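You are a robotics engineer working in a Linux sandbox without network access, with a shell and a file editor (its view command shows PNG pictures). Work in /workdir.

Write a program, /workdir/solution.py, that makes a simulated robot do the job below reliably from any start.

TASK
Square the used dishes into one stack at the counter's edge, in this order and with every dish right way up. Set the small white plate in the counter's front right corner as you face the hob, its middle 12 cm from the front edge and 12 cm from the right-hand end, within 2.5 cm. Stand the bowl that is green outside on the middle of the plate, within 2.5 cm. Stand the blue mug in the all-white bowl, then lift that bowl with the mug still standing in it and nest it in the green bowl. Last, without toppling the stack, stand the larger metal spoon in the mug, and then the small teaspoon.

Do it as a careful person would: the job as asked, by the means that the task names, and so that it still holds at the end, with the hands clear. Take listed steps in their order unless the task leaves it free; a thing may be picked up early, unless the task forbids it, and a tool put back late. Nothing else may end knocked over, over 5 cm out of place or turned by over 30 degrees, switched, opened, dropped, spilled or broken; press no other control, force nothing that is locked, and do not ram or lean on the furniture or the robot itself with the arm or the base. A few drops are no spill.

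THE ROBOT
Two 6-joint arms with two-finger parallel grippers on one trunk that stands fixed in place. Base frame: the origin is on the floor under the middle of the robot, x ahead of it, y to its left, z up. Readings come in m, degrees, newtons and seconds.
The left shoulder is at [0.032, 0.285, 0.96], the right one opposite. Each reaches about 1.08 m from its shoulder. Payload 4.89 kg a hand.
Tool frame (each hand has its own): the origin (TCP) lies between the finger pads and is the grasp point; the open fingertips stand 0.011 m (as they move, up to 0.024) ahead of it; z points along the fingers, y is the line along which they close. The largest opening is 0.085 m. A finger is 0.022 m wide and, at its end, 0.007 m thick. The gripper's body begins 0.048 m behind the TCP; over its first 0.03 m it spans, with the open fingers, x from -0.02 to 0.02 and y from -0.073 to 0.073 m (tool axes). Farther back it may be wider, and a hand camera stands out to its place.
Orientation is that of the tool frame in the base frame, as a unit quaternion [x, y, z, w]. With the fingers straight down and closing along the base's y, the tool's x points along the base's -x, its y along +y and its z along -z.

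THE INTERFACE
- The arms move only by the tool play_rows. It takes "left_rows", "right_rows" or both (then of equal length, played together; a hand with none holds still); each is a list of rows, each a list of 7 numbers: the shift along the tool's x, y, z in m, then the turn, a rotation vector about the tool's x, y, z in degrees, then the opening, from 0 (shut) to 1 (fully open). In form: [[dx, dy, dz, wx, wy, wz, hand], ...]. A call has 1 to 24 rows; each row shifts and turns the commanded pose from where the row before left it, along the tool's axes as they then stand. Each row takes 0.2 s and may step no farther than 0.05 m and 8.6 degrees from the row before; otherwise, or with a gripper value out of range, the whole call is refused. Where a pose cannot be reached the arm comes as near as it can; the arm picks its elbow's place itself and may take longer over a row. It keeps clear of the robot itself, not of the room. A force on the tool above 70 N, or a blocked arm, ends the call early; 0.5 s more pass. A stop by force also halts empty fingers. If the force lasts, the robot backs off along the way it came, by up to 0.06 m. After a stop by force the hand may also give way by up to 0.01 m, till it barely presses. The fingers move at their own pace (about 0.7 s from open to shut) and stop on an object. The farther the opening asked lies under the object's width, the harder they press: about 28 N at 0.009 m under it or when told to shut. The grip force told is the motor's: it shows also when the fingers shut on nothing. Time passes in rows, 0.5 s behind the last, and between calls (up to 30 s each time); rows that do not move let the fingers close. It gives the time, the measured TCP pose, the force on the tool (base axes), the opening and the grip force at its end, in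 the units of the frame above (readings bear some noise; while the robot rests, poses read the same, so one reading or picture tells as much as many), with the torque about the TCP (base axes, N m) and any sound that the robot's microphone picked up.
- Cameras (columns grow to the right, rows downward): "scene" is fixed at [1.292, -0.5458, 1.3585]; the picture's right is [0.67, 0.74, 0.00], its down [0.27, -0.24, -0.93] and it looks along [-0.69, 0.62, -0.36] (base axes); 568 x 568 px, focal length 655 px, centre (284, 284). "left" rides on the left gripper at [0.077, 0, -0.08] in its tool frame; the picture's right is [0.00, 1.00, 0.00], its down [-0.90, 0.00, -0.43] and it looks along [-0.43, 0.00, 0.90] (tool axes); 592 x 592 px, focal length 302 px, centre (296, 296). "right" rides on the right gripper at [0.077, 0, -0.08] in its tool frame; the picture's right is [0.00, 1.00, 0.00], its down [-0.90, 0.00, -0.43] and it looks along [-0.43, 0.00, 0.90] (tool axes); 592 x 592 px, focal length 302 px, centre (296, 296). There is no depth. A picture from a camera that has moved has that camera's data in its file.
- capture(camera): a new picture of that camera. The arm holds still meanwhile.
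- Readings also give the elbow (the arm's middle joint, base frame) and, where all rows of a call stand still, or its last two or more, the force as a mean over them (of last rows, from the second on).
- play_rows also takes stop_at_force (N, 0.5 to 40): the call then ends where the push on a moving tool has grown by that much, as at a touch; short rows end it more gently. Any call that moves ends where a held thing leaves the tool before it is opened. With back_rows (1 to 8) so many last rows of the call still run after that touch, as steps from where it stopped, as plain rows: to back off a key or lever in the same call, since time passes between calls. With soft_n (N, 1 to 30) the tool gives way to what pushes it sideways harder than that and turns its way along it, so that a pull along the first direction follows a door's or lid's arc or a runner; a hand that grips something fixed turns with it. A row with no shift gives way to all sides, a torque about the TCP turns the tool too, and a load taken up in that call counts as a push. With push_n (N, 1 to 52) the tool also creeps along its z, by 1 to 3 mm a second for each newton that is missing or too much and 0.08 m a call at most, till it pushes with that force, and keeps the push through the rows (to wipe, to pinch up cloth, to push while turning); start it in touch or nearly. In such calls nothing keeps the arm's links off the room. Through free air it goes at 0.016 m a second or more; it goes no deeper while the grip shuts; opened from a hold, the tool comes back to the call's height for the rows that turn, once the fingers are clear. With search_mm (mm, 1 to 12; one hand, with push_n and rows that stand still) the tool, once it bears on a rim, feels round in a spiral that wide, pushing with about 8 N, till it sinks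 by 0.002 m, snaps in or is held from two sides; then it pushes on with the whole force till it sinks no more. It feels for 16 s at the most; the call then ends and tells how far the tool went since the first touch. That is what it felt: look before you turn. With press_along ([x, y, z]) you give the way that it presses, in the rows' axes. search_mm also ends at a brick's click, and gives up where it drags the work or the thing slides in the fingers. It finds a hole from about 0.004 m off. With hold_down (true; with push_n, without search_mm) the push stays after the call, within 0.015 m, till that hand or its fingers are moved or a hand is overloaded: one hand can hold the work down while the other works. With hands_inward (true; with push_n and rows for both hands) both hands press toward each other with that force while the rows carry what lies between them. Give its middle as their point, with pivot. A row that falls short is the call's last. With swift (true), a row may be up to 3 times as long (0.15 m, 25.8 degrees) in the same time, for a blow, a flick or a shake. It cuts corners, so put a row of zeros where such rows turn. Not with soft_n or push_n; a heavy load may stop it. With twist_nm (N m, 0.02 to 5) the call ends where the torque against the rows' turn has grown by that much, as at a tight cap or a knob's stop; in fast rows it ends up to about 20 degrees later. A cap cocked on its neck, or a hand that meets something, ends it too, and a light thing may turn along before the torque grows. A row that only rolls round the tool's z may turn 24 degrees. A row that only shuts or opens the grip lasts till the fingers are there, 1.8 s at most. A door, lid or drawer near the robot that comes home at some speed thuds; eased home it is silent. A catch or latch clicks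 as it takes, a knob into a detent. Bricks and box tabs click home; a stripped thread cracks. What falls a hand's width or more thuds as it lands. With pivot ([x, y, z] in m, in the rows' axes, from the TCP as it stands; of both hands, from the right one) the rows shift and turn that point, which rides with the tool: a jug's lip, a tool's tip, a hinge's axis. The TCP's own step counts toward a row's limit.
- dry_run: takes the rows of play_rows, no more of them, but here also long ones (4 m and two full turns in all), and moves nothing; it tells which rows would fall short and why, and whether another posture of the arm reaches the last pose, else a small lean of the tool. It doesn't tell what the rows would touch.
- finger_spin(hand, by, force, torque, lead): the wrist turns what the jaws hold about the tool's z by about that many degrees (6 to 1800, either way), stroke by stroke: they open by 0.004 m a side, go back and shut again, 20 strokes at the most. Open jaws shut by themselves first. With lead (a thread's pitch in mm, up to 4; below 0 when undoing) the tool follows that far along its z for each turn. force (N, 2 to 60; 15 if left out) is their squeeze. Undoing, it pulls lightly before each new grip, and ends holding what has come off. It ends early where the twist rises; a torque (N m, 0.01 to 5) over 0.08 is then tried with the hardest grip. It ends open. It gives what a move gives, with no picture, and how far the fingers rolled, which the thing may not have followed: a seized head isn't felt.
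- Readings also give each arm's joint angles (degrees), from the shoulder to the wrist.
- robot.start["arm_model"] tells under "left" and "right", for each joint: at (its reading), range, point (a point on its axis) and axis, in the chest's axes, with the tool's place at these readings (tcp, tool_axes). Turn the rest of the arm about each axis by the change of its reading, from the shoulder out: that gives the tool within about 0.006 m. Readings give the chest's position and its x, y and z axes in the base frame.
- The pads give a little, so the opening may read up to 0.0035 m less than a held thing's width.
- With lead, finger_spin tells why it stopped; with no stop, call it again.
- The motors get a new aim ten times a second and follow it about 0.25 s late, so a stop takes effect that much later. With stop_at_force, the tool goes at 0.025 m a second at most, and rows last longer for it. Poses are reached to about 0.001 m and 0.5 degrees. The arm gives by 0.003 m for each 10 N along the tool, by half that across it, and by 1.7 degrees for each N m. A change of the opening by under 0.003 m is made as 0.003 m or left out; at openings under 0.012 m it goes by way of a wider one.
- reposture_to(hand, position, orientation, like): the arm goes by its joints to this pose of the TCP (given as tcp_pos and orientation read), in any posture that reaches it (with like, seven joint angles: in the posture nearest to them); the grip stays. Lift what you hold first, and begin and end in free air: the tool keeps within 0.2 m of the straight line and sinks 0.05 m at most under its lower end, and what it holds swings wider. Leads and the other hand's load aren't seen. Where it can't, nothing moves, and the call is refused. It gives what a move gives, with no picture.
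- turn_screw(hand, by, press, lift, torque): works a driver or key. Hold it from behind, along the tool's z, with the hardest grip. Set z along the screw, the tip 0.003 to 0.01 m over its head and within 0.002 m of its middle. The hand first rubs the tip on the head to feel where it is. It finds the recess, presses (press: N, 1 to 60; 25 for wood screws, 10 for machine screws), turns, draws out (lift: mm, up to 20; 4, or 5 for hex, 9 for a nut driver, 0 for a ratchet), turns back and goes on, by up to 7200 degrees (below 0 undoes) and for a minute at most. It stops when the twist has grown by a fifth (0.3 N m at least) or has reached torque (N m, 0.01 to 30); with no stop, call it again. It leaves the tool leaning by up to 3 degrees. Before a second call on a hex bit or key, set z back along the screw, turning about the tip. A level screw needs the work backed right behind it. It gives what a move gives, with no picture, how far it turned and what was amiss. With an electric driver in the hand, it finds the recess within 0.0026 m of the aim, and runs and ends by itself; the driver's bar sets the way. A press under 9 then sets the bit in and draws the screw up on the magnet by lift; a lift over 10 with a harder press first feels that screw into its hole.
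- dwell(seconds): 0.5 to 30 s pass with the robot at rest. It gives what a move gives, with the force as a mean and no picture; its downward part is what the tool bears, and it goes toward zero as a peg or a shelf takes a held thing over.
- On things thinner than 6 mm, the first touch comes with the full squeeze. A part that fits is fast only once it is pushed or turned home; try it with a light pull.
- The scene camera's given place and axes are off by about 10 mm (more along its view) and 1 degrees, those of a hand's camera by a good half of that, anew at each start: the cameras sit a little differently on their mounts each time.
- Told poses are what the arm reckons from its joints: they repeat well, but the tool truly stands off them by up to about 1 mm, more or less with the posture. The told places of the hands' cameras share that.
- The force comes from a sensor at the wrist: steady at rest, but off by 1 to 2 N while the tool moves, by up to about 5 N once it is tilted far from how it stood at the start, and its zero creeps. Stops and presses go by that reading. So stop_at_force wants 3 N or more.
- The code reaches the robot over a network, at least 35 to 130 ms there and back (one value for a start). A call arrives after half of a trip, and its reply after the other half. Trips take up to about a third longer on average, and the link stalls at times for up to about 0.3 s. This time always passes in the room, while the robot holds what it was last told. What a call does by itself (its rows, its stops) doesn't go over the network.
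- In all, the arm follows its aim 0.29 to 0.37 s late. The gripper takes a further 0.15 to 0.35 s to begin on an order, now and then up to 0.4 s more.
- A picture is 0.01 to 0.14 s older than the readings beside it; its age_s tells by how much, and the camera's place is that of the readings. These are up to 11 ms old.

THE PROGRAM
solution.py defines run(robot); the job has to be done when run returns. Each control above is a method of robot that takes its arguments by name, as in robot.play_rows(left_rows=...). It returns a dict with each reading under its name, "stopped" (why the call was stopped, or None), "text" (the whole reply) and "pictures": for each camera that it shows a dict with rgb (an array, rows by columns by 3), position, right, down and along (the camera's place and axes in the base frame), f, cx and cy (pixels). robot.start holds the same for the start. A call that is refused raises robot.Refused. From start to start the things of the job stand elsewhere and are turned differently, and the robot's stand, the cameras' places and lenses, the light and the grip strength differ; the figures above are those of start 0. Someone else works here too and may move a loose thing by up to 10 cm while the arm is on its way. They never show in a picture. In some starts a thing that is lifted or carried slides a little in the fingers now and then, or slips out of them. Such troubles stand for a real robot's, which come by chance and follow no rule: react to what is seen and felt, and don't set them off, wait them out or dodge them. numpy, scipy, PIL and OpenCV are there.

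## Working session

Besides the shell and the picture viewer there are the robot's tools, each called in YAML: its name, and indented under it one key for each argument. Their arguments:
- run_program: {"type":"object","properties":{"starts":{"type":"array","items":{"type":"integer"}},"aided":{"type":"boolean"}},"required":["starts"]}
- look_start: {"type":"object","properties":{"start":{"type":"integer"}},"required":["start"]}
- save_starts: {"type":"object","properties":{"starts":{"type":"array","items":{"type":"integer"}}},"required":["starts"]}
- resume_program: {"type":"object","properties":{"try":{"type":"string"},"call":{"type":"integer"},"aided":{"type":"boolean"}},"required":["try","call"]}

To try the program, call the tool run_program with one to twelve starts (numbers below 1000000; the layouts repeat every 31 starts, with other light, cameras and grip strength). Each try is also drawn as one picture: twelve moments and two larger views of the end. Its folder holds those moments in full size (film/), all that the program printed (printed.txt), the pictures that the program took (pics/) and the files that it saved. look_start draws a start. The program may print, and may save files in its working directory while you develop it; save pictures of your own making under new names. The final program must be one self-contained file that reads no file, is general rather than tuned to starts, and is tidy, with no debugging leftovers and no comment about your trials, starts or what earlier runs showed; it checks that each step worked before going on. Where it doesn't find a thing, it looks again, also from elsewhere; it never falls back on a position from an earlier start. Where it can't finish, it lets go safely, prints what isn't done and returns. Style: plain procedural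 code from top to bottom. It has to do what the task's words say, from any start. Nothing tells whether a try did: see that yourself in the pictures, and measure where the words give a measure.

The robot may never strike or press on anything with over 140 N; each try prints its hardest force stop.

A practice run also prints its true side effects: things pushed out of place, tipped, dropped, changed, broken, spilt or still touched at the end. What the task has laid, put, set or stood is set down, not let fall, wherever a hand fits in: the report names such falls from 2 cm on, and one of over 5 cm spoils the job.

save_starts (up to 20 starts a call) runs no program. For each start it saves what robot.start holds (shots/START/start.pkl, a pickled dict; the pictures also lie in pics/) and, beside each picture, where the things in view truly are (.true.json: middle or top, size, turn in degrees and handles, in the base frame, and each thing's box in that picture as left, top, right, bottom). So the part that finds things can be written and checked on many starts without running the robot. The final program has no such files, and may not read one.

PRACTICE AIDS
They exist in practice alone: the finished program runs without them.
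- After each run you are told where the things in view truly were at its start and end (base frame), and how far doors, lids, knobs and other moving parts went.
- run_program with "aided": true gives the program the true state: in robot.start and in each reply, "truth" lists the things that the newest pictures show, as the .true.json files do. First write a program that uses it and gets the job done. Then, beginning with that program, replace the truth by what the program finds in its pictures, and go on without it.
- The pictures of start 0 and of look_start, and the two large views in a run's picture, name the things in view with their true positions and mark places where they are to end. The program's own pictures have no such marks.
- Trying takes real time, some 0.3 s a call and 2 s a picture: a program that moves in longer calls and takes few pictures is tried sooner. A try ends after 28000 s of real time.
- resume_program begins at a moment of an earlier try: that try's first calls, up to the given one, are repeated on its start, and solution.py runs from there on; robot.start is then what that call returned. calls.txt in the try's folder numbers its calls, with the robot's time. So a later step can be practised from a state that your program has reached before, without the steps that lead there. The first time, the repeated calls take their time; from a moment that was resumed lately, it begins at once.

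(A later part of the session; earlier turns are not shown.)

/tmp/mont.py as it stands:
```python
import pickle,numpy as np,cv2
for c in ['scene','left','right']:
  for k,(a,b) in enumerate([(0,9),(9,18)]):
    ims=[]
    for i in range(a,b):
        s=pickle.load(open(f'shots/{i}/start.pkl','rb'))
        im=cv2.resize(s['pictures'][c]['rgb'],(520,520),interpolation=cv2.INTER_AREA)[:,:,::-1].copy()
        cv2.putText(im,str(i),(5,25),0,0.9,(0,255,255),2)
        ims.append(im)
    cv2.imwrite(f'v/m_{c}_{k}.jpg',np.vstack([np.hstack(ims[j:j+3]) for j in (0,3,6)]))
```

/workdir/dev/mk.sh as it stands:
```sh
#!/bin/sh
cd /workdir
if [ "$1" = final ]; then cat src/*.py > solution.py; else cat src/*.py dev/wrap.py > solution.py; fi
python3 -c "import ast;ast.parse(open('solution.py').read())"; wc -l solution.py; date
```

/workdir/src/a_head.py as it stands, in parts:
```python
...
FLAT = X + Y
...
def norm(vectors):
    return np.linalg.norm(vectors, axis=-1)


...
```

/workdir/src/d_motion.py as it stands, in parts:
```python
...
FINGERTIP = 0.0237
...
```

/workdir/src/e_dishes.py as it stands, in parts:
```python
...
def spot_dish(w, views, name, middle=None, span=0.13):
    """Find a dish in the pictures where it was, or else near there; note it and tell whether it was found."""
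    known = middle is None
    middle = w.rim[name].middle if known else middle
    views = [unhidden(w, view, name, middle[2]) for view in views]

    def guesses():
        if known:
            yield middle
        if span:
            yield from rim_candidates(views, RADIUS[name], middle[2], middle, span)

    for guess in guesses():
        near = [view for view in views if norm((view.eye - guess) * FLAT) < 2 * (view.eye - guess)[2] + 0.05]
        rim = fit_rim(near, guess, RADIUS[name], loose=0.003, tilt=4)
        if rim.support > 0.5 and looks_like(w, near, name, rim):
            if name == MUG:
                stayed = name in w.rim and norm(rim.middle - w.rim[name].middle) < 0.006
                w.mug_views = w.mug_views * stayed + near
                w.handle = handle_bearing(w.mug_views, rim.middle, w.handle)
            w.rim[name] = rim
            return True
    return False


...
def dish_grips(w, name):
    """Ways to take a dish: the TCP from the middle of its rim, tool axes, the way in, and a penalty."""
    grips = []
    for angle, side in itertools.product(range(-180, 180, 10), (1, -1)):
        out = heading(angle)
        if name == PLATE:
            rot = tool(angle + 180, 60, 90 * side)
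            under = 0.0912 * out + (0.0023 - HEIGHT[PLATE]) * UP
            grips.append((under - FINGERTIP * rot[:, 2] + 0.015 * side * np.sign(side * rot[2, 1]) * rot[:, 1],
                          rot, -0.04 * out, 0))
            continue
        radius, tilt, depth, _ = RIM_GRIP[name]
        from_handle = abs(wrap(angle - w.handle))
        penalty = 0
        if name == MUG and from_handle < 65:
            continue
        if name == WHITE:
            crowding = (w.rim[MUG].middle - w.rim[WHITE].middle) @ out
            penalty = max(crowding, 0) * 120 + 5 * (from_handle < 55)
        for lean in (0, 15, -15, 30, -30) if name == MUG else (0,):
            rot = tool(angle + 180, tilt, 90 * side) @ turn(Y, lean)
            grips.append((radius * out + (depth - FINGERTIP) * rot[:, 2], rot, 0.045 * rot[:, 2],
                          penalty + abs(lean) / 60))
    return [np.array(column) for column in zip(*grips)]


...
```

```bash
cd /workdir; cat src/f_stand.py
```

```text
# ---------------------------------------------------------------- standing the spoons in the mug

# How far from the end of its handle a spoon is gripped.
SPOON_GRIP = {SPOON: 0.075, TEASPOON: 0.052}
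SPOON_OPENING = 0.3
MUG_DEPTH = 0.088


def is_spoon(w, views, name, fit, least):
    """Whether a fit is good enough, lies on the counter clear of the stack, and is as grey as steel."""
    spine = fit.end + (SPOON_SHAPE * [1, 0, 1] * LENGTH[name]) @ turn(UP, fit.yaw).T
    middle = fit.end + LENGTH[name] / 2 * heading(fit.yaw)
    colours = np.vstack([sample(view.rgb, project(view, spine[None]))[seen(view, project(view, spine[None]))]
                         for view in views])
    return (fit.score > least and len(colours) > 0 and np.median(np.ptp(colours, axis=1) / (colours.max(1) + 20)) < 0.3
            and (middle - w.corner) @ w.inward > 0 and (middle - w.corner) @ w.along > 0
            and norm((middle - w.rim[PLATE].middle) * FLAT) > RADIUS[PLATE])


def search_spoon(w, name):
    """Look for a spoon from one place after another, and confirm it from close by."""
    last, used = w.spoon_place.get(name), []
    places = lookouts(w, last)
    if last is None:
        places.sort(key=lambda place: norm(place - w.corner - 0.9 * w.along))
    for place in places:
        w.opening = dict.fromkeys(HANDS, 1.0)
        view, yaw = look_at(w, place, 0.3, 0, used if place is last else ())
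        used.append(yaw)
        fit = view and spot_spoon([view], name, place, 0.2)
        if not fit or not is_spoon(w, [view], name, fit, 0.45):
            continue
        middle = fit.end + LENGTH[name] / 2 * heading(fit.yaw)
        view = look_at(w, middle, 0.25, 5, [yaw])[0]
        fit = view and spot_spoon([view], name, middle, 0.12)
        if fit and is_spoon(w, [view], name, fit, 0.52):
            return fit
    raise Trouble(f'the {name} is nowhere to be seen')


def spoon_grip(w, name, fit, slant, skew):
    """The tool pose that straddles a lying spoon's handle, leaning back by slant, a fingertip's corner on the counter."""
    rot = tool(fit.yaw + 180 + skew, -slant)
    place = fit.end + (SPOON_GRIP[name] - 0.003) * heading(fit.yaw)
    return place - rot @ np.array([-0.011, 0, FINGERTIP]), rot


def plan_spoon(w, name, fit):
    options = list(itertools.product((35, 25, 15), (0, 8, -8)))
    pos, rot = (np.array(part) for part in zip(*(spoon_grip(w, name, fit, *option) for option in options)))
    penalty = np.array([(35 - slant) / 10 + abs(skew) / 8 for slant, skew in options])
    plans = []
    for hand in HANDS:
        cost = strain(w, hand, pos, rot)[0] + strain(w, hand, pos + 0.1 * UP, rot)[0] / 2 + penalty
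        plans.append((cost.min() + 0.3 * (hand != w.busy), hand, options[cost.argmin()]))
    if np.isinf(min(plans)[0]):
        raise Trouble(f'the {name} is out of reach')
    return min(plans)[1:]


def note_spoon(w, hand, name, end, axes):
    """Record how a spoon sits in the hand: the end of its handle and its axes, in tool axes."""
    spine = end + (SPOON_SHAPE[[0, 6, 13, -1]] * [1, 0, 1] * LENGTH[name]) @ axes.T
    sizes = np.array([[0.008, 0.004], [0.008, 0.004], [0.02, 0.016], [0.01, 0.004]])
    w.load = SimpleNamespace(hand=hand, name=name, skip=(name,), end=end, axes=axes, tip=spine[-1],
                             parts=np.hstack([spine, sizes]))


def take_spoon(w, name):
    """Find a spoon, look at it again on the way down, and grip its handle."""
    fit = None
    for _ in range(6):
        fit = fit or search_spoon(w, name)
        hand, option = plan_spoon(w, name, fit)
        w.opening[hand] = SPOON_OPENING
        for height in (0.1, 0.025):
            pos, rot = spoon_grip(w, name, fit, *option)
            if height > 0.05:
                travel(w, hand, pos + height * UP, rot)
            else:
                slide(w, hand, pos + height * UP, rot)
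            view, before = look(w, hand), fit
            w.spoon_place[name] = fit.end + LENGTH[name] / 2 * heading(fit.yaw)
            fit = fit_spoon([view], name, fit.end, fit.yaw, 0.004)
            if not is_spoon(w, [view], name, fit, 0.45):
                fit = None
            if fit is None or norm(fit.end - before.end) > 0.008:
                break
        else:
            break
    else:
        raise Trouble(f'the {name} does not stay put')
    pos, rot = spoon_grip(w, name, fit, *option)
    slide(w, hand, pos + 0.008 * UP, rot, 0.005, touch=4)
    slide(w, hand, pos - 0.005 * UP, rot, 0.002, touch=3)
    if tcp(w, hand)[0][2] - pos[2] > 0.004:
        raise Trouble(f'the fingers did not get down beside the {name}')
    w.home = tcp(w, hand)
    set_fingers(w, hand, 0)
    if not 0.0015 < w.read[hand + '_grip_width'] < 0.016:
        raise Trouble(f'the fingers missed the {name}')
    axes = turn(Y, 180 - option[0]).T @ turn(UP, 180)
    note_spoon(w, hand, name, np.array([-0.011, 0, FINGERTIP]) - (SPOON_GRIP[name] - 0.003) * axes[:, 0], axes)


def gauge_spoon(w, view):
    """See how far the held spoon has slid along and swung about the pinch."""
    load = w.load
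    pos, rot = tcp(w, load.hand)
    points, normals, _ = spoon_outline(load.name)
    pinch = np.array([-0.003, 0, 0.015])
    options = list(itertools.product(np.arange(-0.024, 0.0241, 0.001), np.arange(-30, 30.1, 0.5)))
    slid, swung = np.array(options).T
    swings = Rotation.from_rotvec(np.radians(swung)[:, None] * Y).as_matrix()
    ends = pinch + np.einsum('nij,nj->ni', swings, load.end - pinch + slid[:, None] * load.axes[:, 0])
    axes = (rot @ swings @ load.axes).transpose(0, 2, 1)
    outer = points[:, 0] > 0.55 * LENGTH[load.name]
    contrast = outline_contrast(view, (pos + ends @ rot.T)[:, None] + points[outer] @ axes, normals[outer] @ axes)[0]
    score = contrast.mean(1) - np.abs(swung) / 400 - np.abs(slid) * 2
    best = score.argmax()
    note_spoon(w, load.hand, load.name, ends[best], swings[best] @ load.axes)


def upright_pose(w, yaw, sway):
    """The tool pose that holds the spoon on the mug's floor, leaning away from the hand towards yaw + sway."""
    shaft = w.load.tip - np.array([-0.003, 0, 0.015])
    lean = heading(yaw + sway)
    rot = turn(np.cross(UP, lean), 12) @ tool(yaw, np.degrees(np.arctan2(shaft[0], shaft[2])))
    mug = w.rim[MUG]
    return mug.middle - MUG_DEPTH * mug.axis - 0.01 * lean - rot @ w.load.tip, rot


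def plan_upright(w):
    """From which side to bring the held spoon to the mug: clear of its handle and of a spoon in it."""
    hand = w.load.hand
    options = list(itertools.product(range(-180, 180, 10), (35, -35)))
    pos, rot = (np.array(part) for part in zip(*(upright_pose(w, *option) for option in options)))
    stations = (pos + (MUG_DEPTH + 0.025) * UP, pos - 0.08 * rot[..., 2])
    cost = strain(w, hand, pos, rot, RADIUS)[0] + sum(strain(w, hand, at, rot, RADIUS)[0] for at in stations) / 2
    for k, (yaw, sway) in enumerate(options):
        cost[k] += 3 * (abs(wrap(yaw + 180 - w.handle)) < 45)
        for lean in w.standing.values():
            cost[k] += np.clip(abs(wrap(lean - yaw + 1.3 * sway)) / 45, 0, 3) ** 2
    if np.isinf(cost.min()):
        raise Trouble('the mug is out of reach')
    return options[cost.argmin()]


def view_mug(w):
    """A picture into the mug, always from the same pose, with the middle of the mug's rim."""
    if w.mug_lookout:
        w.opening[w.mug_lookout[0]] = 1.0
        travel(w, *w.mug_lookout)
        view = look(w, w.busy)
    else:
        w.opening = dict.fromkeys(HANDS, 1.0)
        view = look_at(w, w.rim[MUG].middle, 0.26, 8)[0]
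        w.mug_lookout = (w.busy, *tcp(w, w.busy))
    if not view or not spot_dish(w, [view], MUG, span=0.04):
        search_dish(w, MUG)
    return view, w.rim[MUG].middle


def new_handle(name, before, after):
    """The heading of a spoon's handle that is in the mug in one picture and not in the one before, or None."""
    options = np.array(list(itertools.product(range(0, 360, 3), range(-45, 46, 15), range(12, 41, 4))))
    angle, skew, tilt = options.T
    shaft = heading(angle + skew) * np.sin(np.radians(tilt))[:, None] + UP * np.cos(np.radians(tilt))[:, None]
    run = np.linspace(-0.03, LENGTH[name] - 0.118, 20)
    points = 0.032 * heading(angle)[:, None] + run[:, None] * shaft[:, None]
    old, new = (sample(view.grey, project(view, middle + points)) for view, middle in (before, after))
    score = np.minimum(np.abs(new - old), 0.4).mean(1)
    return angle[score.argmax()] if score.max() > 0.2 else None


def stand_spoon(w, name):
    """Take a spoon, stand it head down in the mug and see that it stands there."""
    w.before = w.before or view_mug(w)
    take_spoon(w, name)
    hand = w.load.hand
    slide(w, hand, tcp(w, hand)[0] + 0.025 * UP, step=0.008)
    option = plan_upright(w)
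    above = (MUG_DEPTH + 0.025) * UP
    pos, rot = upright_pose(w, *option)
    travel(w, hand, pos + above, rot)
    for _ in range(3):
        view = look(w, hand)
        gauge_spoon(w, view)
        spot_dish(w, [view], MUG, span=0)
        pos, rot = upright_pose(w, *option)
        mouth = w.rim[MUG].middle + 0.015 * UP - rot @ w.load.tip
        slide(w, hand, mouth + 0.01 * UP, rot, 0.008)
        if not slide(w, hand, mouth - 0.05 * UP, rot, 0.005, touch=3):
            slide(w, hand, pos - 0.008 * UP, rot, 0.003, touch=3)
        if tcp(w, hand)[0][2] - pos[2] < 0.035:
            break
        slide(w, hand, mouth + 0.01 * UP, rot, 0.008)
    else:
        raise Trouble(f'the {name} does not go into the mug')
    w.load = None
    w.spoon_place[name] = w.rim[MUG].middle * FLAT + w.top * UP
    set_fingers(w, hand, 0.25)
    back_off(w, hand, 0.09)
    w.standing[name] = sum(option)
    after = view_mug(w)
    lean = new_handle(name, w.before, after)
    if lean is None:
        del w.standing[name]
        raise Trouble(f'the {name} is not seen in the mug')
    w.standing[name], w.before = lean, after


# ---------------------------------------------------------------- the job

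STEPS = {PLATE: 'the plate in the corner', GREEN: 'the green bowl on the plate', MUG: 'the mug in the white bowl',
         WHITE: 'the white bowl in the green bowl', SPOON: 'the large spoon in the mug',
         TEASPOON: 'the teaspoon in the mug'}


def open_steps(w):
    """The steps that are not done, in their order. A dish that already bears another is given more slack."""
    if len(w.rim) < len(RADIUS):
        return list(STEPS)
    bearing_load = {base for name, base in BASE_OF.items() if in_place(w, name, 0.022)}
    done = {name for name in RADIUS if in_place(w, name, 0.022 if name in bearing_load else 0.014)}
    return [name for name in STEPS if name not in done and name not in w.standing]


def set_back(w):
    """Set down what a hand still holds where it was taken from, or else where it is, and free the hand."""
    if w.load and w.load.name in RADIUS:
        middle, plan = w.home
        travel(w, plan.hand, *pose_for(w, plan.rot, middle + 0.03 * UP))
        lower_dish(w, plan.rot, middle)
        w.unsure.update(plan.carried)
        let_go(w, plan.way, plan.opening)
    elif w.busy:
        hand = w.busy
        if w.load:
            pos, rot = w.home
            travel(w, hand, pos + 0.03 * UP, rot)
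            slide(w, hand, pos, rot, 0.003, touch=3)
            w.load = None
        set_fingers(w, hand, max(w.opening[hand], 0.22))
        back_off(w, hand)


def run(robot):
    w = SimpleNamespace(
        robot=robot, read=robot.start, opening=dict.fromkeys(HANDS, 1.0), mounts=dict.fromkeys(HANDS, np.zeros(6)),
        busy=None, load=None, home=None, misses=0, rim={}, unsure=set(), handle=0, mug_views=[],
        spoon_place={}, standing={}, mug_lookout=None, before=None)
    try:
        survey(w)
        tries = dict.fromkeys(STEPS, 0)
        while open_steps(w):
            name = open_steps(w)[0]
            tries[name] += 1
            if tries[name] > 6:
                break
            try:
                if name in RADIUS:
                    stack_dish(w, name)
                else:
                    stand_spoon(w, name)
            except Trouble as trouble:
                print(f'Trying again: {trouble}.')
                set_back(w)
            for dish in [dish for dish in RADIUS if dish in w.unsure]:
                search_dish(w, dish)
        rest(w)
    except Trouble as trouble:
        print(f'Stopped: {trouble}.')
    if open_steps(w):
        print('Not done: ' + '; '.join(STEPS[name] for name in open_steps(w)) + '.')
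    else:
        print('The stack stands in the corner with both spoons in the mug.')
```

```bash
cd /workdir; python3 - <<'E'
import re
p='src/e_dishes.py'; s=open(p).read()
s=s.replace("""            grips.append((under - FINGERTIP * rot[:, 2] + 0.015 * side * np.sign(side * rot[2, 1]) * rot[:, 1],
                          rot, -0.04 * out, 0))""","""            grips.append((under - rot @ [0, -0.015 * np.sign(rot[2, 1]), FINGERTIP], rot, -0.04 * out, 0))""")
s=s.replace("w.mug_views = w.mug_views * stayed + near","w.mug_views = w.mug_views + near if stayed else near")
open(p,'w').write(s)
E
sh dev/mk.sh
```

```text
1351 solution.py
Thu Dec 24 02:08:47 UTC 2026
```

run_program:
  starts: [0]
  aided: true

```text
start 0: the program ran to its end; ended at 452 s after 216 calls; force stops 0; side effects: none; picture: runs/014_start0/film.png
truly, at the start (base frame, m): side plate middle [0.532, -0.024, 0.92], turned -172.0 degrees; counter front strip top [0.585, 0.7, 0.91], turned -90.0 degrees; scrap bowl middle [0.75, 0.151, 0.944], turned 101.0 degrees; mug middle [0.886, -0.247, 0.957], turned -3.0 degrees; cereal bowl middle [0.565, 0.2, 0.944], turned -90.0 degrees; spoon middle [0.618, 0.637, 0.919], turned 148.0 degrees; teaspoon middle [0.546, 0.396, 0.917], turned 72.0 degrees
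truly, at the end (base frame, m): side plate middle [0.532, -0.024, 0.92], turned -172.0 degrees; counter front strip top [0.585, 0.7, 0.91], turned -90.0 degrees; scrap bowl middle [0.75, 0.151, 0.944], turned 101.0 degrees; mug middle [0.886, -0.247, 0.957], turned -3.0 degrees; cereal bowl middle [0.565, 0.2, 0.944], turned -90.0 degrees; spoon middle [0.618, 0.637, 0.919], turned 148.0 degrees; teaspoon middle [0.546, 0.396, 0.917], turned 72.0 degrees; oven temperature dial middle [0.443, 0.53, 0.816], turned to 0.0 degrees (shut 0.0, open 260.0)
truly, parts that move: oven temperature dial turns from 0 (shut) to 260 (open) degrees: 0 at the start, 0 to 0 on the way, 0 at the end; front right knob turns from 0 (shut) to 240 (open) degrees: 0 at the start, 0 to 0 on the way, 0 at the end; back right knob turns from 0 (shut) to 240 (open) degrees: 0 at the start, 0 to 0 on the way, 0 at the end; warming knob turns from 0 (shut) to 240 (open) degrees: 0 at the start, 0 to 0 on the way, 0 at the end; top utensil unit drawer slides from 0 (shut) to 475 (open) mm: 0 at the start, 0 to 0 on the way, 0 at the end; store cupboard door turns from 0 (shut) to 108 (open) degrees: 0 at the start, 0 to 0 on the way, 0 at the end
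Trying again: the plate does not stay put.
Trying again: the plate does not stay put.
Trying again: the plate does not stay put.
Trying again: the plate does not stay put.
Trying again: the plate does not stay put.
Trying again: the plate does not stay put.
Not done: the plate in the corner; the green bowl on the plate; the mug in the white bowl; the white bowl in the green bowl; the large spoon in the mug; the teaspoon in the mug.
```

```bash
cd /workdir; head -40 runs/014_start0/log.txt; ls runs/014_start0 runs/014_start0/pics | head -40
```

```text
[23] calib (np.float64(0.9102663124603143), array([-2.3,  0.2,  4. , 13.7, -8.9,  3.3]), array([-1.5, -0.9,  4.7, -1.3, -2.2, -3.3]))
[23] corner (array([ 451.2, -394.3,  910.3]), np.float64(-1.0))
[23] spot mug True sup [1.0] [ 868.  -247.2 1004.9] tilt 0.8 err[ 1.  -1.2  0.4] T(yaw -3 tilt 0) handle 0
[23] spot green bowl True sup [0.88, 1.0] [749.8 150.3 978.9] tilt 0.6 err[-0.2 -0.7  0.9] T(yaw 101 tilt 0) 
[23] spot white bowl True sup [0.95] [564.5 200.  978.5] tilt 0.1 err[-0.5 -0.   0.5] T(yaw -90 tilt 0) 
[23] spot plate True sup [0.96] [532.2 -24.8 929.4] tilt 0.5 err[ 0.2 -0.8 -0.6] T(yaw -172 tilt 0) 
[23] PLAN plate right az -70 z [-3.   8.1 -5. ] spin 0
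[25] spot plate True sup [1.0] [532.7 -22.6 929.3] tilt 0.4 err[ 0.7  1.4 -0.7] T(yaw -172 tilt 0) 
[26]    . right n14 [0.5814, -0.158, 0.9371] F [1.5, 0.6, 0.5] w 0.0159 gf 0.1 
[27] spot plate False sup [0.0, 0.0] [532.7 -22.6 929.3] tilt 0.4 err[ 0.7  1.4 -0.7] T(yaw -172 tilt 0) 
[29] spot plate True sup [1.0] [533.  -23.2 929.2] tilt 0.9 err[ 1.   0.8 -0.8] T(yaw -172 tilt 0) 
[29] PLAN plate right az -70 z [-3.   8.1 -5. ] spin 0
[31] spot plate True sup [1.0] [532.2 -23.  928.9] tilt 0.4 err[ 0.2  1.  -1.1] T(yaw -172 tilt 0) 
[32]    . right n15 [0.5827, -0.1585, 0.9354] F [1.4, 0.7, 0.0] w 0.0159 gf 0.1 
[33] spot plate False sup [0.0, 0.0] [532.2 -23.  928.9] tilt 0.4 err[ 0.2  1.  -1.1] T(yaw -172 tilt 0) 
[35] spot plate True sup [1.0] [532.9 -23.3 929. ] tilt 0.9 err[ 0.9  0.7 -1. ] T(yaw -172 tilt 0) 
[35] PLAN plate right az -70 z [-3.   8.1 -5. ] spin 0
[37] spot plate True sup [1.0] [532.4 -22.5 929.2] tilt 0.4 err[ 0.4  1.5 -0.8] T(yaw -172 tilt 0) 
[38]    . right n15 [0.5817, -0.158, 0.9361] F [1.2, 0.1, 0.3] w 0.0159 gf 0.0 
[39] spot plate False sup [0.0, 0.0] [532.4 -22.5 929.2] tilt 0.4 err[ 0.4  1.5 -0.8] T(yaw -172 tilt 0) 
[41] spot plate True sup [1.0] [532.8 -23.3 929. ] tilt 0.8 err[ 0.8  0.7 -1. ] T(yaw -172 tilt 0) 
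[41] PLAN plate right az -70 z [-3.   8.1 -5. ] spin 0
[43] spot plate True sup [1.0] [532.6 -22.5 928.6] tilt 0.4 err[ 0.6  1.5 -1.4] T(yaw -172 tilt 0) 
[44]    . right n15 [0.5824, -0.1583, 0.936] F [0.6, 0.4, 0.4] w 0.0159 gf 0.0 
[45] spot plate False sup [0.0, 0.0] [532.6 -22.5 928.6] tilt 0.4 err[ 0.6  1.5 -1.4] T(yaw -172 tilt 0) 
[47] spot plate True sup [1.0] [532.6 -23.4 928.8] tilt 0.9 err[ 0.6  0.6 -1.2] T(yaw -172 tilt 0) 
[47] PLAN plate right az -70 z [-3.   8.1 -5. ] spin 0
[49] spot plate True sup [1.0] [532.1 -22.3 929.5] tilt 0.4 err[ 0.1  1.7 -0.5] T(yaw -172 tilt 0) 
[50]    . right n14 [0.5817, -0.1583, 0.9371] F [1.5, 0.4, 1.3] w 0.0159 gf 0.0 
[51] spot plate False sup [0.0, 0.0] [532.1 -22.3 929.5] tilt 0.4 err[ 0.1  1.7 -0.5] T(yaw -172 tilt 0) 
[51] PRINT Trying again: the plate does not stay put.
[52]    . right n3 [0.5816, -0.1583, 0.9372] F [1.0, 0.3, 0.8] w 0.0192 gf 0.1 
[55] spot plate True sup [1.0] [532.5 -23.3 928.5] tilt 1.0 err[ 0.5  0.7 -1.5] T(yaw -172 tilt 0) 
[55] PLAN plate right az -70 z [-3.   8.1 -5. ] spin 0
[57] spot plate True sup [1.0] [532.3 -22.4 929.2] tilt 0.4 err[ 0.3  1.6 -0.8] T(yaw -172 tilt 0) 
[58]    . right n15 [0.5824, -0.158, 0.9363] F [1.0, 0.5, 0.6] w 0.0159 gf 0.0 
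[59] spot plate False sup [0.0, 0.0] [532.3 -22.4 929.2] tilt 0.4 err[ 0.3  1.6 -0.8] T(yaw -172 tilt 0) 
[61] spot plate True sup [1.0] [532.8 -23.2 929.1] tilt 0.8 err[ 0.8  0.8 -0.9] T(yaw -172 tilt 0) 
[61] PLAN plate right az -70 z [-3.   8.1 -5. ] spin 0
[63] spot plate True sup [1.0] [532.6 -22.7 929.2] tilt 0.4 err[ 0.6  1.3 -0.8] T(yaw -172 tilt 0) 
runs/014_start0:
calls.txt
film
film.png
log.txt
pics
printed.txt
rec.pkl
solution.py

runs/014_start0/pics:
000_left.json
000_left.png
000_right.json
000_right.png
000_scene.json
000_scene.png
004_right.json
004_right.png
006_right.json
006_right.png
009_right.json
009_right.png
011_right.json
011_right.png
014_right.json
014_right.png
018_left.json
018_left.png
020_left.json
020_left.png
023_left.json
023_left.png
025_left.json
025_left.png
028_left.json
028_left.png
032_right.json
032_right.png
034_right.json
```

```bash
cd /workdir; cat dev/mont.py; sed -n 25,45p runs/014_start0/calls.txt | cut -c1-150; python3 dev/mont.py a 2 592 runs/014_start0/pics/032_right.png runs/014_start0/pics/034_right.png; ls v | head -50
```

```text
import sys,cv2,numpy as np,glob
out=sys.argv[1]; cols=int(sys.argv[2]); size=int(sys.argv[3]); fs=sys.argv[4:]
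ims=[]
for f in fs:
    im=cv2.resize(cv2.imread(f),(size,size),interpolation=cv2.INTER_AREA); cv2.putText(im,f.split('/')[-1][:-4],(4,16),0,0.5,(0,255,255),1); ims.append(im)
while len(ims)%cols: ims.append(np.zeros_like(ims[0]))
cv2.imwrite(out,np.vstack([np.hstack(ims[i:i+cols]) for i in range(0,len(ims),cols)]))
25 63.8 s capture
26 67.4 s play_rows
27 67.5 s capture
28 71.7 s play_rows
29 71.8 s capture
30 75.8 s play_rows
31 75.9 s capture
32 79.7 s play_rows
33 79.8 s capture
34 84.0 s play_rows
35 84.1 s capture
36 88.1 s play_rows
37 88.2 s capture
38 92.0 s play_rows
39 92.1 s capture
40 96.3 s play_rows
41 96.4 s capture
42 100.4 s play_rows
43 100.5 s capture
44 104.3 s play_rows
45 104.3 s capture
a.jpg
a.png
m_left_0.jpg
m_left_1.jpg
m_right_0.jpg
m_right_1.jpg
m_scene_0.jpg
m_scene_1.jpgTraceback (most recent call last):
  File "/workdir/dev/mont.py", line 7, in <module>
    cv2.imwrite(out,np.vstack([np.hstack(ims[i:i+cols]) for i in range(0,len(ims),cols)]))
    ~~~~~~~~~~~^^^^^^^^^^^^^^^^^^^^^^^^^^^^^^^^^^^^^^^^^^^^^^^^^^^^^^^^^^^^^^^^^^^^^^^^^^^
cv2.error: OpenCV(4.12.0) /io/opencv/modules/imgcodecs/src/loadsave.cpp:1051: error: (-2:Unspecified error) could not find a writer for the specified extension in function 'imwrite_'
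```

```bash
cd /workdir; ls runs/014_start0/pics/*.png | head -30 | tr '\n' ' '; python3 dev/mont.py v/a.jpg 2 592 runs/014_start0/pics/032_right.png runs/014_start0/pics/034_right.png
```

```text
runs/014_start0/pics/000_left.png runs/014_start0/pics/000_right.png runs/014_start0/pics/000_scene.png runs/014_start0/pics/004_right.png runs/014_start0/pics/006_right.png runs/014_start0/pics/009_right.png runs/014_start0/pics/011_right.png runs/014_start0/pics/014_right.png runs/014_start0/pics/018_left.png runs/014_start0/pics/020_left.png runs/014_start0/pics/023_left.png runs/014_start0/pics/025_left.png runs/014_start0/pics/028_left.png runs/014_start0/pics/032_right.png runs/014_start0/pics/034_right.png runs/014_start0/pics/037_right.png runs/014_start0/pics/039_right.png runs/014_start0/pics/042_right.png runs/014_start0/pics/044_right.png runs/014_start0/pics/047_right.png runs/014_start0/pics/049_right.png runs/014_start0/pics/052_right.png runs/014_start0/pics/054_right.png runs/014_start0/pics/057_right.png runs/014_start0/pics/059_right.png runs/014_start0/pics/062_right.png runs/014_start0/pics/064_right.png runs/014_start0/pics/069_right.png runs/014_start0/pics/072_right.png runs/014_start0/pics/074_right.png 
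```

View /workdir/v/a.jpg

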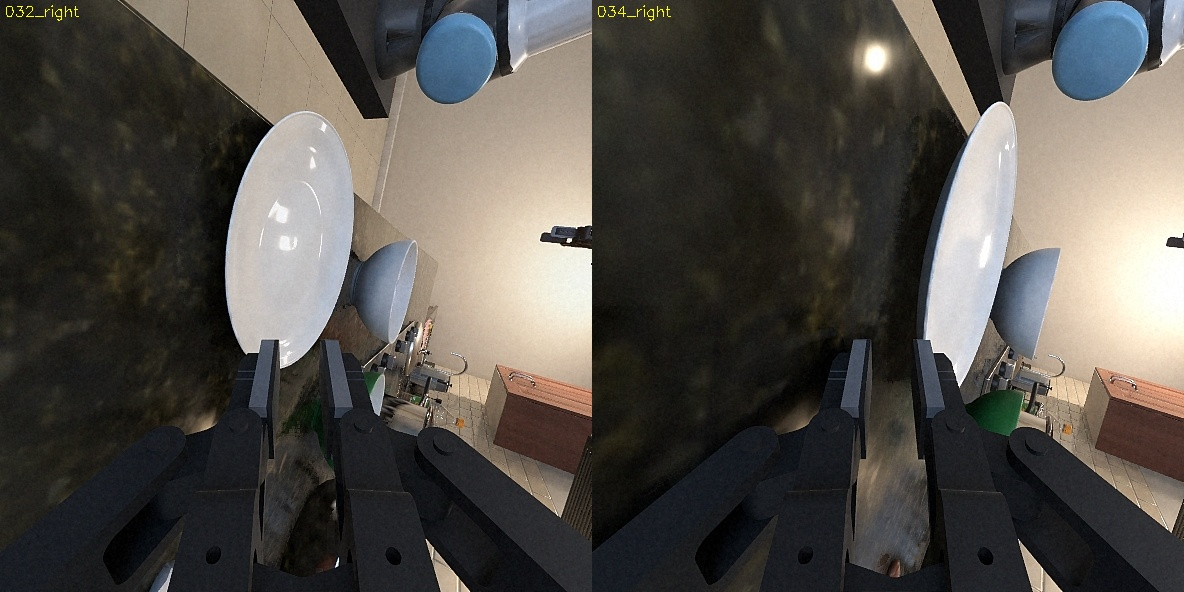

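```bash
cd /workdir; python3 - <<'E'
p='src/e_dishes.py'; s=open(p).read()
s=s.replace("""        near = [view for view in views if norm((view.eye - guess) * FLAT) < 2 * (view.eye - guess)[2] + 0.05]
""","""        near = [view for view in views if norm((view.eye - guess) * FLAT) < max(2 * (view.eye - guess)[2], 0.3)]
""")
open(p,'w').write(s)
E
sh dev/mk.sh
```

```text
1351 solution.py
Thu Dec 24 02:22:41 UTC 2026
```

run_program:
  starts: [0]
  aided: true

```text
start 0: the program ran to its end; ended at 475 s after 266 calls; force stops 0; side effects: none; picture: runs/015_start0/film.png
truly, at the start (base frame, m): side plate middle [0.532, -0.024, 0.92], turned -172.0 degrees; counter front strip top [0.585, 0.7, 0.91], turned -90.0 degrees; scrap bowl middle [0.75, 0.151, 0.944], turned 101.0 degrees; mug middle [0.886, -0.247, 0.957], turned -3.0 degrees; cereal bowl middle [0.565, 0.2, 0.944], turned -90.0 degrees; spoon middle [0.618, 0.637, 0.919], turned 148.0 degrees; teaspoon middle [0.546, 0.396, 0.917], turned 72.0 degrees
truly, at the end (base frame, m): side plate middle [0.573, -0.278, 0.92], turned 179.0 degrees; counter front strip top [0.585, 0.7, 0.91], turned -90.0 degrees; scrap bowl middle [0.575, -0.275, 0.95], turned 100.0 degrees; mug middle [0.576, 0.198, 0.97], turned -10.0 degrees; cereal bowl middle [0.565, 0.2, 0.944], turned -90.0 degrees; spoon middle [0.618, 0.637, 0.919], turned 148.0 degrees; teaspoon middle [0.546, 0.396, 0.917], turned 72.0 degrees; oven temperature dial middle [0.443, 0.53, 0.816], turned to 0.0 degrees (shut 0.0, open 260.0)
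truly, parts that move: oven temperature dial turns from 0 (shut) to 260 (open) degrees: 0 at the start, 0 to 0 on the way, 0 at the end; front right knob turns from 0 (shut) to 240 (open) degrees: 0 at the start, 0 to 0 on the way, 0 at the end; back right knob turns from 0 (shut) to 240 (open) degrees: 0 at the start, 0 to 0 on the way, 0 at the end; warming knob turns from 0 (shut) to 240 (open) degrees: 0 at the start, 0 to 0 on the way, 0 at the end; top utensil unit drawer slides from 0 (shut) to 475 (open) mm: 0 at the start, 0 to 0 on the way, 0 at the end; store cupboard door turns from 0 (shut) to 108 (open) degrees: 0 at the start, 0 to 0 on the way, 0 at the end; second utensil unit drawer slides from 0 (shut) to 475 (open) mm: 0 at the start, 0 to 0 on the way, 0 at the end
Trying again: something is in the way of the plate.
Trying again: the white bowl does not stay put.
Trying again: the white bowl does not stay put.
Trying again: the white bowl does not stay put.
Trying again: the white bowl does not stay put.
Trying again: the white bowl does not stay put.
Trying again: the white bowl does not stay put.
Not done: the white bowl in the green bowl; the large spoon in the mug; the teaspoon in the mug.
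```

```bash
cd /workdir; cut -c1-190 runs/015_start0/log.txt | head -150
```

```text
[23] calib (np.float64(0.9105722189905457), array([-2.5,  0.3,  4. , 13.6, -8.6,  2.9]), array([-1.2, -0.9,  4.7, -1.8, -2.6, -3.4]))
[23] corner (array([ 451.2, -394.3,  910.6]), np.float64(-1.0))
[23] spot mug True sup [1.0] [ 867.8 -246.9 1005.3] tilt 0.7 err[ 0.8 -0.9  0.8] T(yaw -3 tilt 0) handle 0
[23] spot green bowl True sup [0.9, 1.0] [751.  150.5 978.1] tilt 0.7 err[ 1.  -0.5  0.1] T(yaw 101 tilt 0) 
[23] spot white bowl True sup [0.96] [564.5 199.9 978.8] tilt 0.1 err[-0.5 -0.1  0.8] T(yaw -90 tilt 0) 
[23] spot plate True sup [0.98] [532.4 -24.8 929.5] tilt 0.5 err[ 0.4 -0.8 -0.5] T(yaw -172 tilt 0) 
[23] PLAN plate right az -70 z [-3.   8.1 -5. ] spin 0
[25] spot plate True sup [1.0] [532.6 -22.4 929.5] tilt 0.4 err[ 0.6  1.6 -0.5] T(yaw -172 tilt 0) 
[26]    . right n15 [0.5822, -0.1583, 0.9465] F [1.1, 1.2, 1.9] w 0.0159 gf 0.1 in row 15 (right hand): TOUCH; the
[26] PRINT Trying again: something is in the way of the plate.
[27]    . right n3 [0.5823, -0.1583, 0.9467] F [1.7, -0.1, 3.5] w 0.0189 gf 0.2 
[28] PLAN plate right az -70 z [-3.   8.1 -5. ] spin 0
[30] spot plate True sup [0.0, 1.0] [588.8 -79.4 929.2] tilt 0.4 err[ 0.8  1.6 -0.8] T(yaw 178 tilt 0) 
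[30] PLAN plate right az -70 z [-3.   8.1 -5. ] spin 0
[32] spot plate True sup [1.0] [588.6 -78.8 929.5] tilt 0.4 err[ 0.6  2.2 -0.5] T(yaw 178 tilt 0) 
[33]    . right n14 [0.6375, -0.214, 0.9359] F [1.1, 0.6, -0.1] w 0.0159 gf 0.1 
[34] spot plate True sup [1.0] [587.4 -76.7 929.2] tilt 0.6 err[-0.6  4.3 -0.8] T(yaw 178 tilt 0) 
[35]    . right n9 [0.6233, -0.1749, 0.938] F [2.1, -0.8, -0.6] w 0.0159 gf 0.2 
[36]    . right n3 [0.6234, -0.1748, 0.9378] F [2.1, -0.4, 0.5] w 0.0035 gf 24.1 
[37]    . right n7 [0.6234, -0.1749, 0.9628] F [1.0, -0.1, -3.5] w 0.0041 gf 24.8 
[37] route right zmax 0.978 zmed 0.978 n 17
[38]    . right n14 [0.6098, -0.3753, 0.9719] F [0.8, 0.2, -3.2] w 0.0041 gf 24.2 
[39]    . right n9 [0.6096, -0.3745, 0.9382] F [1.3, 0.0, -0.5] w 0.0035 gf 24.5 
[40]    . right n3 [0.6095, -0.3745, 0.9381] F [1.2, 0.7, 0.2] w 0.0159 gf 0.0 
[43] spot plate True sup [1.0] [ 573.9 -275.4  929.7] tilt 0.5 err[ 0.9  2.6 -0.3] T(yaw 179 tilt 0) 
[43] PLAN green bowl right az -150 z [ 3.   1.7 -9.4] spin 0
[45] spot green bowl True sup [0.99] [751.7 149.2 976.2] tilt 0.7 err[ 1.7 -1.8 -1.8] T(yaw 101 tilt 0) 
[46]    . right n15 [0.6751, 0.1047, 1.0215] F [-1.0, 0.6, 0.8] w 0.0267 gf 0.0 
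[47] spot green bowl True sup [1.0] [752.2 149.5 976.3] tilt 0.3 err[ 2.2 -1.5 -1.7] T(yaw 101 tilt 0) 
[48]    . right n9 [0.6875, 0.1127, 0.98] F [-1.2, 0.6, 1.4] w 0.0267 gf 0.0 
[49]    . right n3 [0.6871, 0.1126, 0.9803] F [-2.5, -0.2, 2.3] w 0.0035 gf 24.2 
[50]    . right n7 [0.6876, 0.1125, 1.0047] F [-1.0, 0.3, -3.0] w 0.0035 gf 24.1 
[50] route right zmax 1.040 zmed 1.028 n 34
[51]    . right n24 [0.5158, -0.294, 1.0235] F [-0.6, 0.8, -2.1] w 0.0035 gf 24.1 
[52]    . right n2 [0.508, -0.3117, 1.0241] F [-0.9, 1.0, -2.7] w 0.0035 gf 24.4 
[53] gauge green bowl sup [0.63, 0.41, 0.0, 0.0] [-1.2 69.6 28.4] tilt 1.8 err[ 0.6 -1.9 -1.2] T(yaw 100 tilt 2)
[53] spot plate True sup [0.76] [ 573.8 -277.9  929. ] tilt 0.7 err[ 0.8  0.1 -1. ] T(yaw 179 tilt 0) 
[54]    . right n12 [0.5094, -0.3142, 0.9863] F [-1.5, 1.1, -1.7] w 0.0035 gf 24.6 in row 12 (right hand): TOUCH; the
[55]    . right n3 [0.5084, -0.3145, 0.9866] F [-1.3, 1.0, 0.8] w 0.0267 gf 0.0 
[58] spot green bowl True sup [0.99] [ 576.5 -276.3  981.5] tilt 0.5 err[ 1.5 -1.3 -2.5] T(yaw 100 tilt 0) 
[58] PLAN mug right az -160 z [  0.   0. -10.] spin 0
[60] spot mug True sup [1.0] [ 868.6 -248.1 1001.8] tilt 1.1 err[ 1.6 -2.1 -2.7] T(yaw -3 tilt 0) handle 356
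[61]    . right n15 [0.8341, -0.2607, 1.0438] F [-0.4, 0.5, 1.0] w 0.0267 gf 0.0 
[62] spot mug True sup [1.0] [ 868.8 -248.  1002.2] tilt 1.1 err[ 1.8 -2.  -2.3] T(yaw -3 tilt 0) handle 356
[63]    . right n10 [0.8344, -0.2608, 0.9976] F [-1.0, -0.3, 0.5] w 0.0267 gf 0.0 
[64]    . right n3 [0.8345, -0.2608, 0.9979] F [-0.9, 0.4, 1.3] w 0.0065 gf 27.8 
[65]    . right n7 [0.8342, -0.261, 1.0227] F [-0.7, 1.1, -3.3] w 0.0065 gf 28.3 
[65] route right zmax 1.102 zmed 1.085 n 40
[66]    . right n24 [0.6155, 0.0528, 1.0741] F [-0.8, 0.1, -2.8] w 0.0065 gf 28.2 
[67]    . right n9 [0.5222, 0.1866, 1.0961] F [-0.6, 0.7, -2.8] w 0.0065 gf 27.6 
[68] gauge mug sup [0.47, 0.51, 0.0, 0.0] [-2.6 38.8 -2.1] tilt 0.3 err[ 5.4 -2.4 -4.1] T(yaw -6 tilt 1)
[68] spot white bowl True sup [0.99] [564.9 198.8 977.1] tilt 0.2 err[-0.1 -1.2 -0.9] T(yaw -90 tilt 0) 
[69]    . right n23 [0.5226, 0.1888, 1.0142] F [-0.5, 0.5, -1.7] w 0.0065 gf 28.2 in row 23 (right hand): TOUCH; the
[70]    . right n3 [0.5218, 0.1885, 1.0143] F [-0.6, 0.2, 0.3] w 0.0251 gf 0.0 
[73] spot mug True sup [1.0] [ 563.5  199.7 1015.3] tilt 4.4 err[ 6.2 -1.6 -2.2] T(yaw -10 tilt 4) handle 348
[73] PLAN white bowl right az -120 z [ 2.   3.5 -9.1] spin 0
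[75] spot white bowl True sup [0.91] [565.7 199.3 975.3] tilt 3.2 err[ 0.7 -0.7 -2.7] T(yaw -90 tilt 0) 
[76]    . right n15 [0.5188, 0.1191, 1.0208] F [-0.7, 0.7, 0.8] w 0.0219 gf 0.0 
[77] spot white bowl False sup [0.44, 0.44] [565.7 199.3 975.3] tilt 3.2 err[ 0.7 -0.7 -2.7] T(yaw -90 tilt 0) 
[79] spot white bowl True sup [0.97] [566.3 199.4 975.9] tilt 1.2 err[ 1.3 -0.6 -2.1] T(yaw -90 tilt 0) 
[79] PLAN white bowl right az -90 z [ 0.   4.1 -9.1] spin 0
[81] spot white bowl True sup [0.89] [565.5 199.7 975.4] tilt 3.1 err[ 0.5 -0.3 -2.6] T(yaw -90 tilt 0) 
[82]    . right n15 [0.5657, 0.1073, 1.0202] F [0.4, 1.1, 0.7] w 0.0219 gf 0.1 
[83] spot white bowl False sup [0.37, 0.37, 0.19] [565.5 199.7 975.4] tilt 3.1 err[ 0.5 -0.3 -2.6] T(yaw -90 tilt 0) 
[85] spot white bowl True sup [1.0] [566.  200.1 975.5] tilt 1.2 err[ 1.   0.1 -2.5] T(yaw -90 tilt 0) 
[85] PLAN white bowl right az -80 z [-0.7  4.  -9.1] spin 0
[87] spot white bowl True sup [0.89] [565.4 199.5 975.6] tilt 2.9 err[ 0.4 -0.5 -2.4] T(yaw -90 tilt 0) 
[88]    . right n15 [0.5818, 0.1081, 1.0208] F [-0.3, 0.3, 0.6] w 0.0219 gf 0.0 
[89] spot white bowl False sup [0.36, 0.31] [565.4 199.5 975.6] tilt 2.9 err[ 0.4 -0.5 -2.4] T(yaw -90 tilt 0) 
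[91] spot white bowl True sup [1.0] [565.8 199.7 976. ] tilt 1.2 err[ 0.8 -0.3 -2. ] T(yaw -90 tilt 0) 
[91] PLAN white bowl right az -80 z [-0.7  4.  -9.1] spin 0
[93] spot white bowl True sup [0.92] [565.4 199.6 975.5] tilt 3.0 err[ 0.4 -0.4 -2.5] T(yaw -90 tilt 0) 
[94]    . right n15 [0.582, 0.1084, 1.0214] F [0.0, 0.7, 0.7] w 0.0219 gf 0.0 
[95] spot white bowl False sup [0.34, 0.33] [565.4 199.6 975.5] tilt 3.0 err[ 0.4 -0.4 -2.5] T(yaw -90 tilt 0) 
[97] spot white bowl True sup [0.99] [565.7 200.3 975.8] tilt 1.2 err[ 0.7  0.3 -2.2] T(yaw -90 tilt 0) 
[97] PLAN white bowl right az -70 z [-1.4  3.8 -9.1] spin 0
[99] spot white bowl True sup [0.9] [565.4 199.6 975.7] tilt 2.9 err[ 0.4 -0.4 -2.3] T(yaw -90 tilt 0) 
[100]    . right n15 [0.5972, 0.1125, 1.0211] F [-0.1, 0.7, 0.3] w 0.0219 gf 0.0 
[101] spot white bowl False sup [0.43, 0.46] [565.4 199.6 975.7] tilt 2.9 err[ 0.4 -0.4 -2.3] T(yaw -90 tilt 0) 
[101] PRINT Trying again: the white bowl does not stay put.
[102]    . right n3 [0.5971, 0.1124, 1.0212] F [-0.1, 0.4, 0.4] w 0.0219 gf 0.0 
[105] spot white bowl True sup [0.99] [565.8 200.2 976. ] tilt 1.3 err[ 0.8  0.2 -2. ] T(yaw -90 tilt 0) 
[105] PLAN white bowl right az -70 z [-1.4  3.8 -9.1] spin 0
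[107] spot white bowl True sup [0.94] [565.4 199.7 975.7] tilt 2.7 err[ 0.4 -0.3 -2.3] T(yaw -90 tilt 0) 
[108]    . right n15 [0.5973, 0.1126, 1.0209] F [0.0, 0.7, 0.1] w 0.0219 gf 0.1 
[109] spot white bowl False sup [0.44, 0.43] [565.4 199.7 975.7] tilt 2.7 err[ 0.4 -0.3 -2.3] T(yaw -90 tilt 0) 
[111] spot white bowl True sup [0.99] [566.  200.2 975.6] tilt 1.3 err[ 1.   0.2 -2.4] T(yaw -90 tilt 0) 
[111] PLAN white bowl right az -70 z [-1.4  3.8 -9.1] spin 0
[113] spot white bowl True sup [0.9] [565.8 199.3 975.8] tilt 3.1 err[ 0.8 -0.7 -2.2] T(yaw -90 tilt 0) 
[114]    . right n14 [0.5981, 0.1118, 1.0208] F [-0.2, 1.3, 0.5] w 0.0219 gf 0.0 
[115] spot white bowl False sup [0.46, 0.46] [565.8 199.3 975.8] tilt 3.1 err[ 0.8 -0.7 -2.2] T(yaw -90 tilt 0) 
[117] spot white bowl True sup [1.0] [566.  199.9 975.9] tilt 1.2 err[ 1.  -0.1 -2.1] T(yaw -90 tilt 0) 
[117] PLAN white bowl right az -80 z [-0.7  4.  -9.1] spin 0
[119] spot white bowl True sup [0.92] [565.7 199.7 975.6] tilt 3.0 err[ 0.7 -0.3 -2.4] T(yaw -90 tilt 0) 
[120]    . right n15 [0.5821, 0.1087, 1.021] F [-0.5, 0.2, 0.6] w 0.0219 gf 0.1 
[121] spot white bowl False sup [0.31, 0.31] [565.7 199.7 975.6] tilt 3.0 err[ 0.7 -0.3 -2.4] T(yaw -90 tilt 0) 
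[123] spot white bowl True sup [0.99] [566.  200.1 975.7] tilt 1.3 err[ 1.   0.1 -2.3] T(yaw -90 tilt 0) 
[123] PLAN white bowl right az -80 z [-0.7  4.  -9.1] spin 0
[125] spot white bowl True sup [0.93] [565.5 199.6 975.6] tilt 3.1 err[ 0.5 -0.4 -2.4] T(yaw -90 tilt 0) 
[126]    . right n15 [0.5821, 0.1079, 1.0205] F [-0.9, 0.9, 1.0] w 0.0219 gf 0.0 
[127] spot white bowl False sup [0.31, 0.34] [565.5 199.6 975.6] tilt 3.1 err[ 0.5 -0.4 -2.4] T(yaw -90 tilt 0) 
[129] spot white bowl True sup [0.99] [565.8 200.1 975.8] tilt 1.2 err[ 0.8  0.1 -2.2] T(yaw -90 tilt 0) 
[129] PLAN white bowl right az -80 z [-0.7  4.  -9.1] spin 0
[131] spot white bowl True sup [0.94] [565.4 199.8 975.8] tilt 3.1 err[ 0.4 -0.2 -2.2] T(yaw -90 tilt 0) 
[132]    . right n15 [0.5809, 0.1091, 1.0207] F [-0.3, 0.5, 0.2] w 0.0219 gf 0.1 
[133] spot white bowl False sup [0.33, 0.34] [565.4 199.8 975.8] tilt 3.1 err[ 0.4 -0.2 -2.2] T(yaw -90 tilt 0) 
[133] PRINT Trying again: the white bowl does not stay put.
[134]    . right n3 [0.5809, 0.109, 1.0207] F [-0.5, 0.5, 0.5] w 0.0219 gf 0.0 
[137] spot white bowl True sup [0.99] [565.9 200.1 975.7] tilt 1.3 err[ 0.9  0.1 -2.3] T(yaw -90 tilt 0) 
[137] PLAN white bowl right az -80 z [-0.7  4.  -9.1] spin 0
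[139] spot white bowl True sup [0.9] [565.4 199.6 975.4] tilt 3.2 err[ 0.4 -0.4 -2.6] T(yaw -90 tilt 0) 
[140]    . right n15 [0.5816, 0.1088, 1.0203] F [0.2, 1.3, 0.8] w 0.0219 gf 0.2 
[141] spot white bowl False sup [0.31, 0.33] [565.4 199.6 975.4] tilt 3.2 err[ 0.4 -0.4 -2.6] T(yaw -90 tilt 0) 
[143] spot white bowl True sup [1.0] [565.8 200.1 975.6] tilt 1.3 err[ 0.8  0.1 -2.4] T(yaw -90 tilt 0) 
[143] PLAN white bowl right az -80 z [-0.7  4.  -9.1] spin 0
[145] spot white bowl True sup [0.94] [565.5 199.4 975.2] tilt 2.8 err[ 0.5 -0.6 -2.8] T(yaw -90 tilt 0) 
[146]    . right n15 [0.5822, 0.1079, 1.0201] F [0.0, 1.0, 1.0] w 0.0219 gf 0.0 
[147] spot white bowl False sup [0.34, 0.34] [565.5 199.4 975.2] tilt 2.8 err[ 0.5 -0.6 -2.8] T(yaw -90 tilt 0) 
[149] spot white bowl True sup [0.99] [565.7 200.3 975.6] tilt 1.3 err[ 0.7  0.3 -2.4] T(yaw -90 tilt 0) 
[149] PLAN white bowl right az -70 z [-1.4  3.8 -9.1] spin 0
[151] spot white bowl True sup [0.92] [565.4 199.6 975.8] tilt 3.1 err[ 0.4 -0.4 -2.2] T(yaw -90 tilt 0) 
[152]    . right n15 [0.5973, 0.1127, 1.0211] F [-0.2, 0.4, 0.1] w 0.0219 gf 0.1 
[153] spot white bowl False sup [0.43, 0.44] [565.4 199.6 975.8] tilt 3.1 err[ 0.4 -0.4 -2.2] T(yaw -90 tilt 0) 
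[155] spot white bowl True sup [1.0] [566.2 200.  975.8] tilt 1.2 err[ 1.2 -0.  -2.2] T(yaw -90 tilt 0) 
[155] PLAN white bowl right az -80 z [-0.7  4.  -9.1] spin 0
[157] spot white bowl True sup [0.84] [565.3 199.6 975.5] tilt 2.9 err[ 0.3 -0.4 -2.5] T(yaw -90 tilt 0) 
[158]    . right n15 [0.5815, 0.108, 1.0217] F [0.1, 1.9, 0.4] w 0.0219 gf 0.0 
[159] spot white bowl False sup [0.3, 0.33] [565.3 199.6 975.5] tilt 2.9 err[ 0.3 -0.4 -2.5] T(yaw -90 tilt 0) 
[161] spot white bowl True sup [1.0] [565.9 200.1 975.9] tilt 1.1 err[ 0.9  0.1 -2.1] T(yaw -90 tilt 0) 
[161] PLAN white bowl right az -80 z [-0.7  4.  -9.1] spin 0
[163] spot white bowl True sup [0.9] [565.4 199.7 975.4] tilt 3.3 err[ 0.4 -0.3 -2.6] T(yaw -90 tilt 0) 
[164]    . right n15 [0.5821, 0.1086, 1.0204] F [-0.5, 1.2, 0.9] w 0.0219 gf 0.2 
[165] spot white bowl False sup [0.36, 0.37] [565.4 199.7 975.4] tilt 3.3 err[ 0.4 -0.3 -2.6] T(yaw -90 tilt 0) 
[165] PRINT Trying again: the white bowl does not stay put.
[166]    . right n3 [0.5821, 0.1085, 1.0204] F [-0.3, 1.6, 0.7] w 0.0219 gf 0.0 
[169] spot white bowl True sup [1.0] [565.9 200.2 975.8] tilt 1.3 err[ 0.9  0.2 -2.2] T(yaw -90 tilt 0) 
[169] PLAN white bowl right az -70 z [-1.4  3.8 -9.1] spin 0
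[171] spot white bowl True sup [0.9] [565.  199.5 975.8] tilt 2.8 err[-0.  -0.5 -2.2] T(yaw -90 tilt 0) 
[172]    . right n14 [0.596, 0.1123, 1.0208] F [0.0, 1.3, 0.7] w 0.0219 gf 0.0 
[173] spot white bowl False sup [0.44, 0.46] [565.  199.5 975.8] tilt 2.8 err[-0.  -0.5 -2.2] T(yaw -90 tilt 0) 
[175] spot white bowl True sup [1.0] [566.1 200.2 975.8] tilt 1.2 err[ 1.1  0.2 -2.2] T(yaw -90 tilt 0) 
[175] PLAN white bowl right az -70 z [-1.4  3.8 -9.1] spin 0
[177] spot white bowl True sup [0.89] [565.3 199.7 975.9] tilt 3.1 err[ 0.3 -0.3 -2.1] T(yaw -90 tilt 0) 
[178]    . right n14 [0.5975, 0.1126, 1.0215] F [0.1, 1.4, 0.6] w 0.0219 gf 0.0 
[179] spot white bowl False sup [0.43, 0.47] [565.3 199.7 975.9] tilt 3.1 err[ 0.3 -0.3 -2.1] T(yaw -90 tilt 0) 
[181] spot white bowl True sup [1.0] [565.8 200.1 975.7] tilt 1.2 err[ 0.8  0.1 -2.3] T(yaw -90 tilt 0) 
[181] PLAN white bowl right az -80 z [-0.7  4.  -9.1] spin 0
[183] spot white bowl True sup [0.9] [565.2 199.7 975.5] tilt 3.3 err[ 0.2 -0.3 -2.5] T(yaw -90 tilt 0) 
[184]    . right n14 [0.5813, 0.1078, 1.0212] F [-0.8, 0.7, 0.5] w 0.0219 gf 0.1 
[185] spot white bowl False sup [0.36, 0.3] [565.2 199.7 975.5] tilt 3.3 err[ 0.2 -0.3 -2.5] T(yaw -90 tilt 0) 
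```

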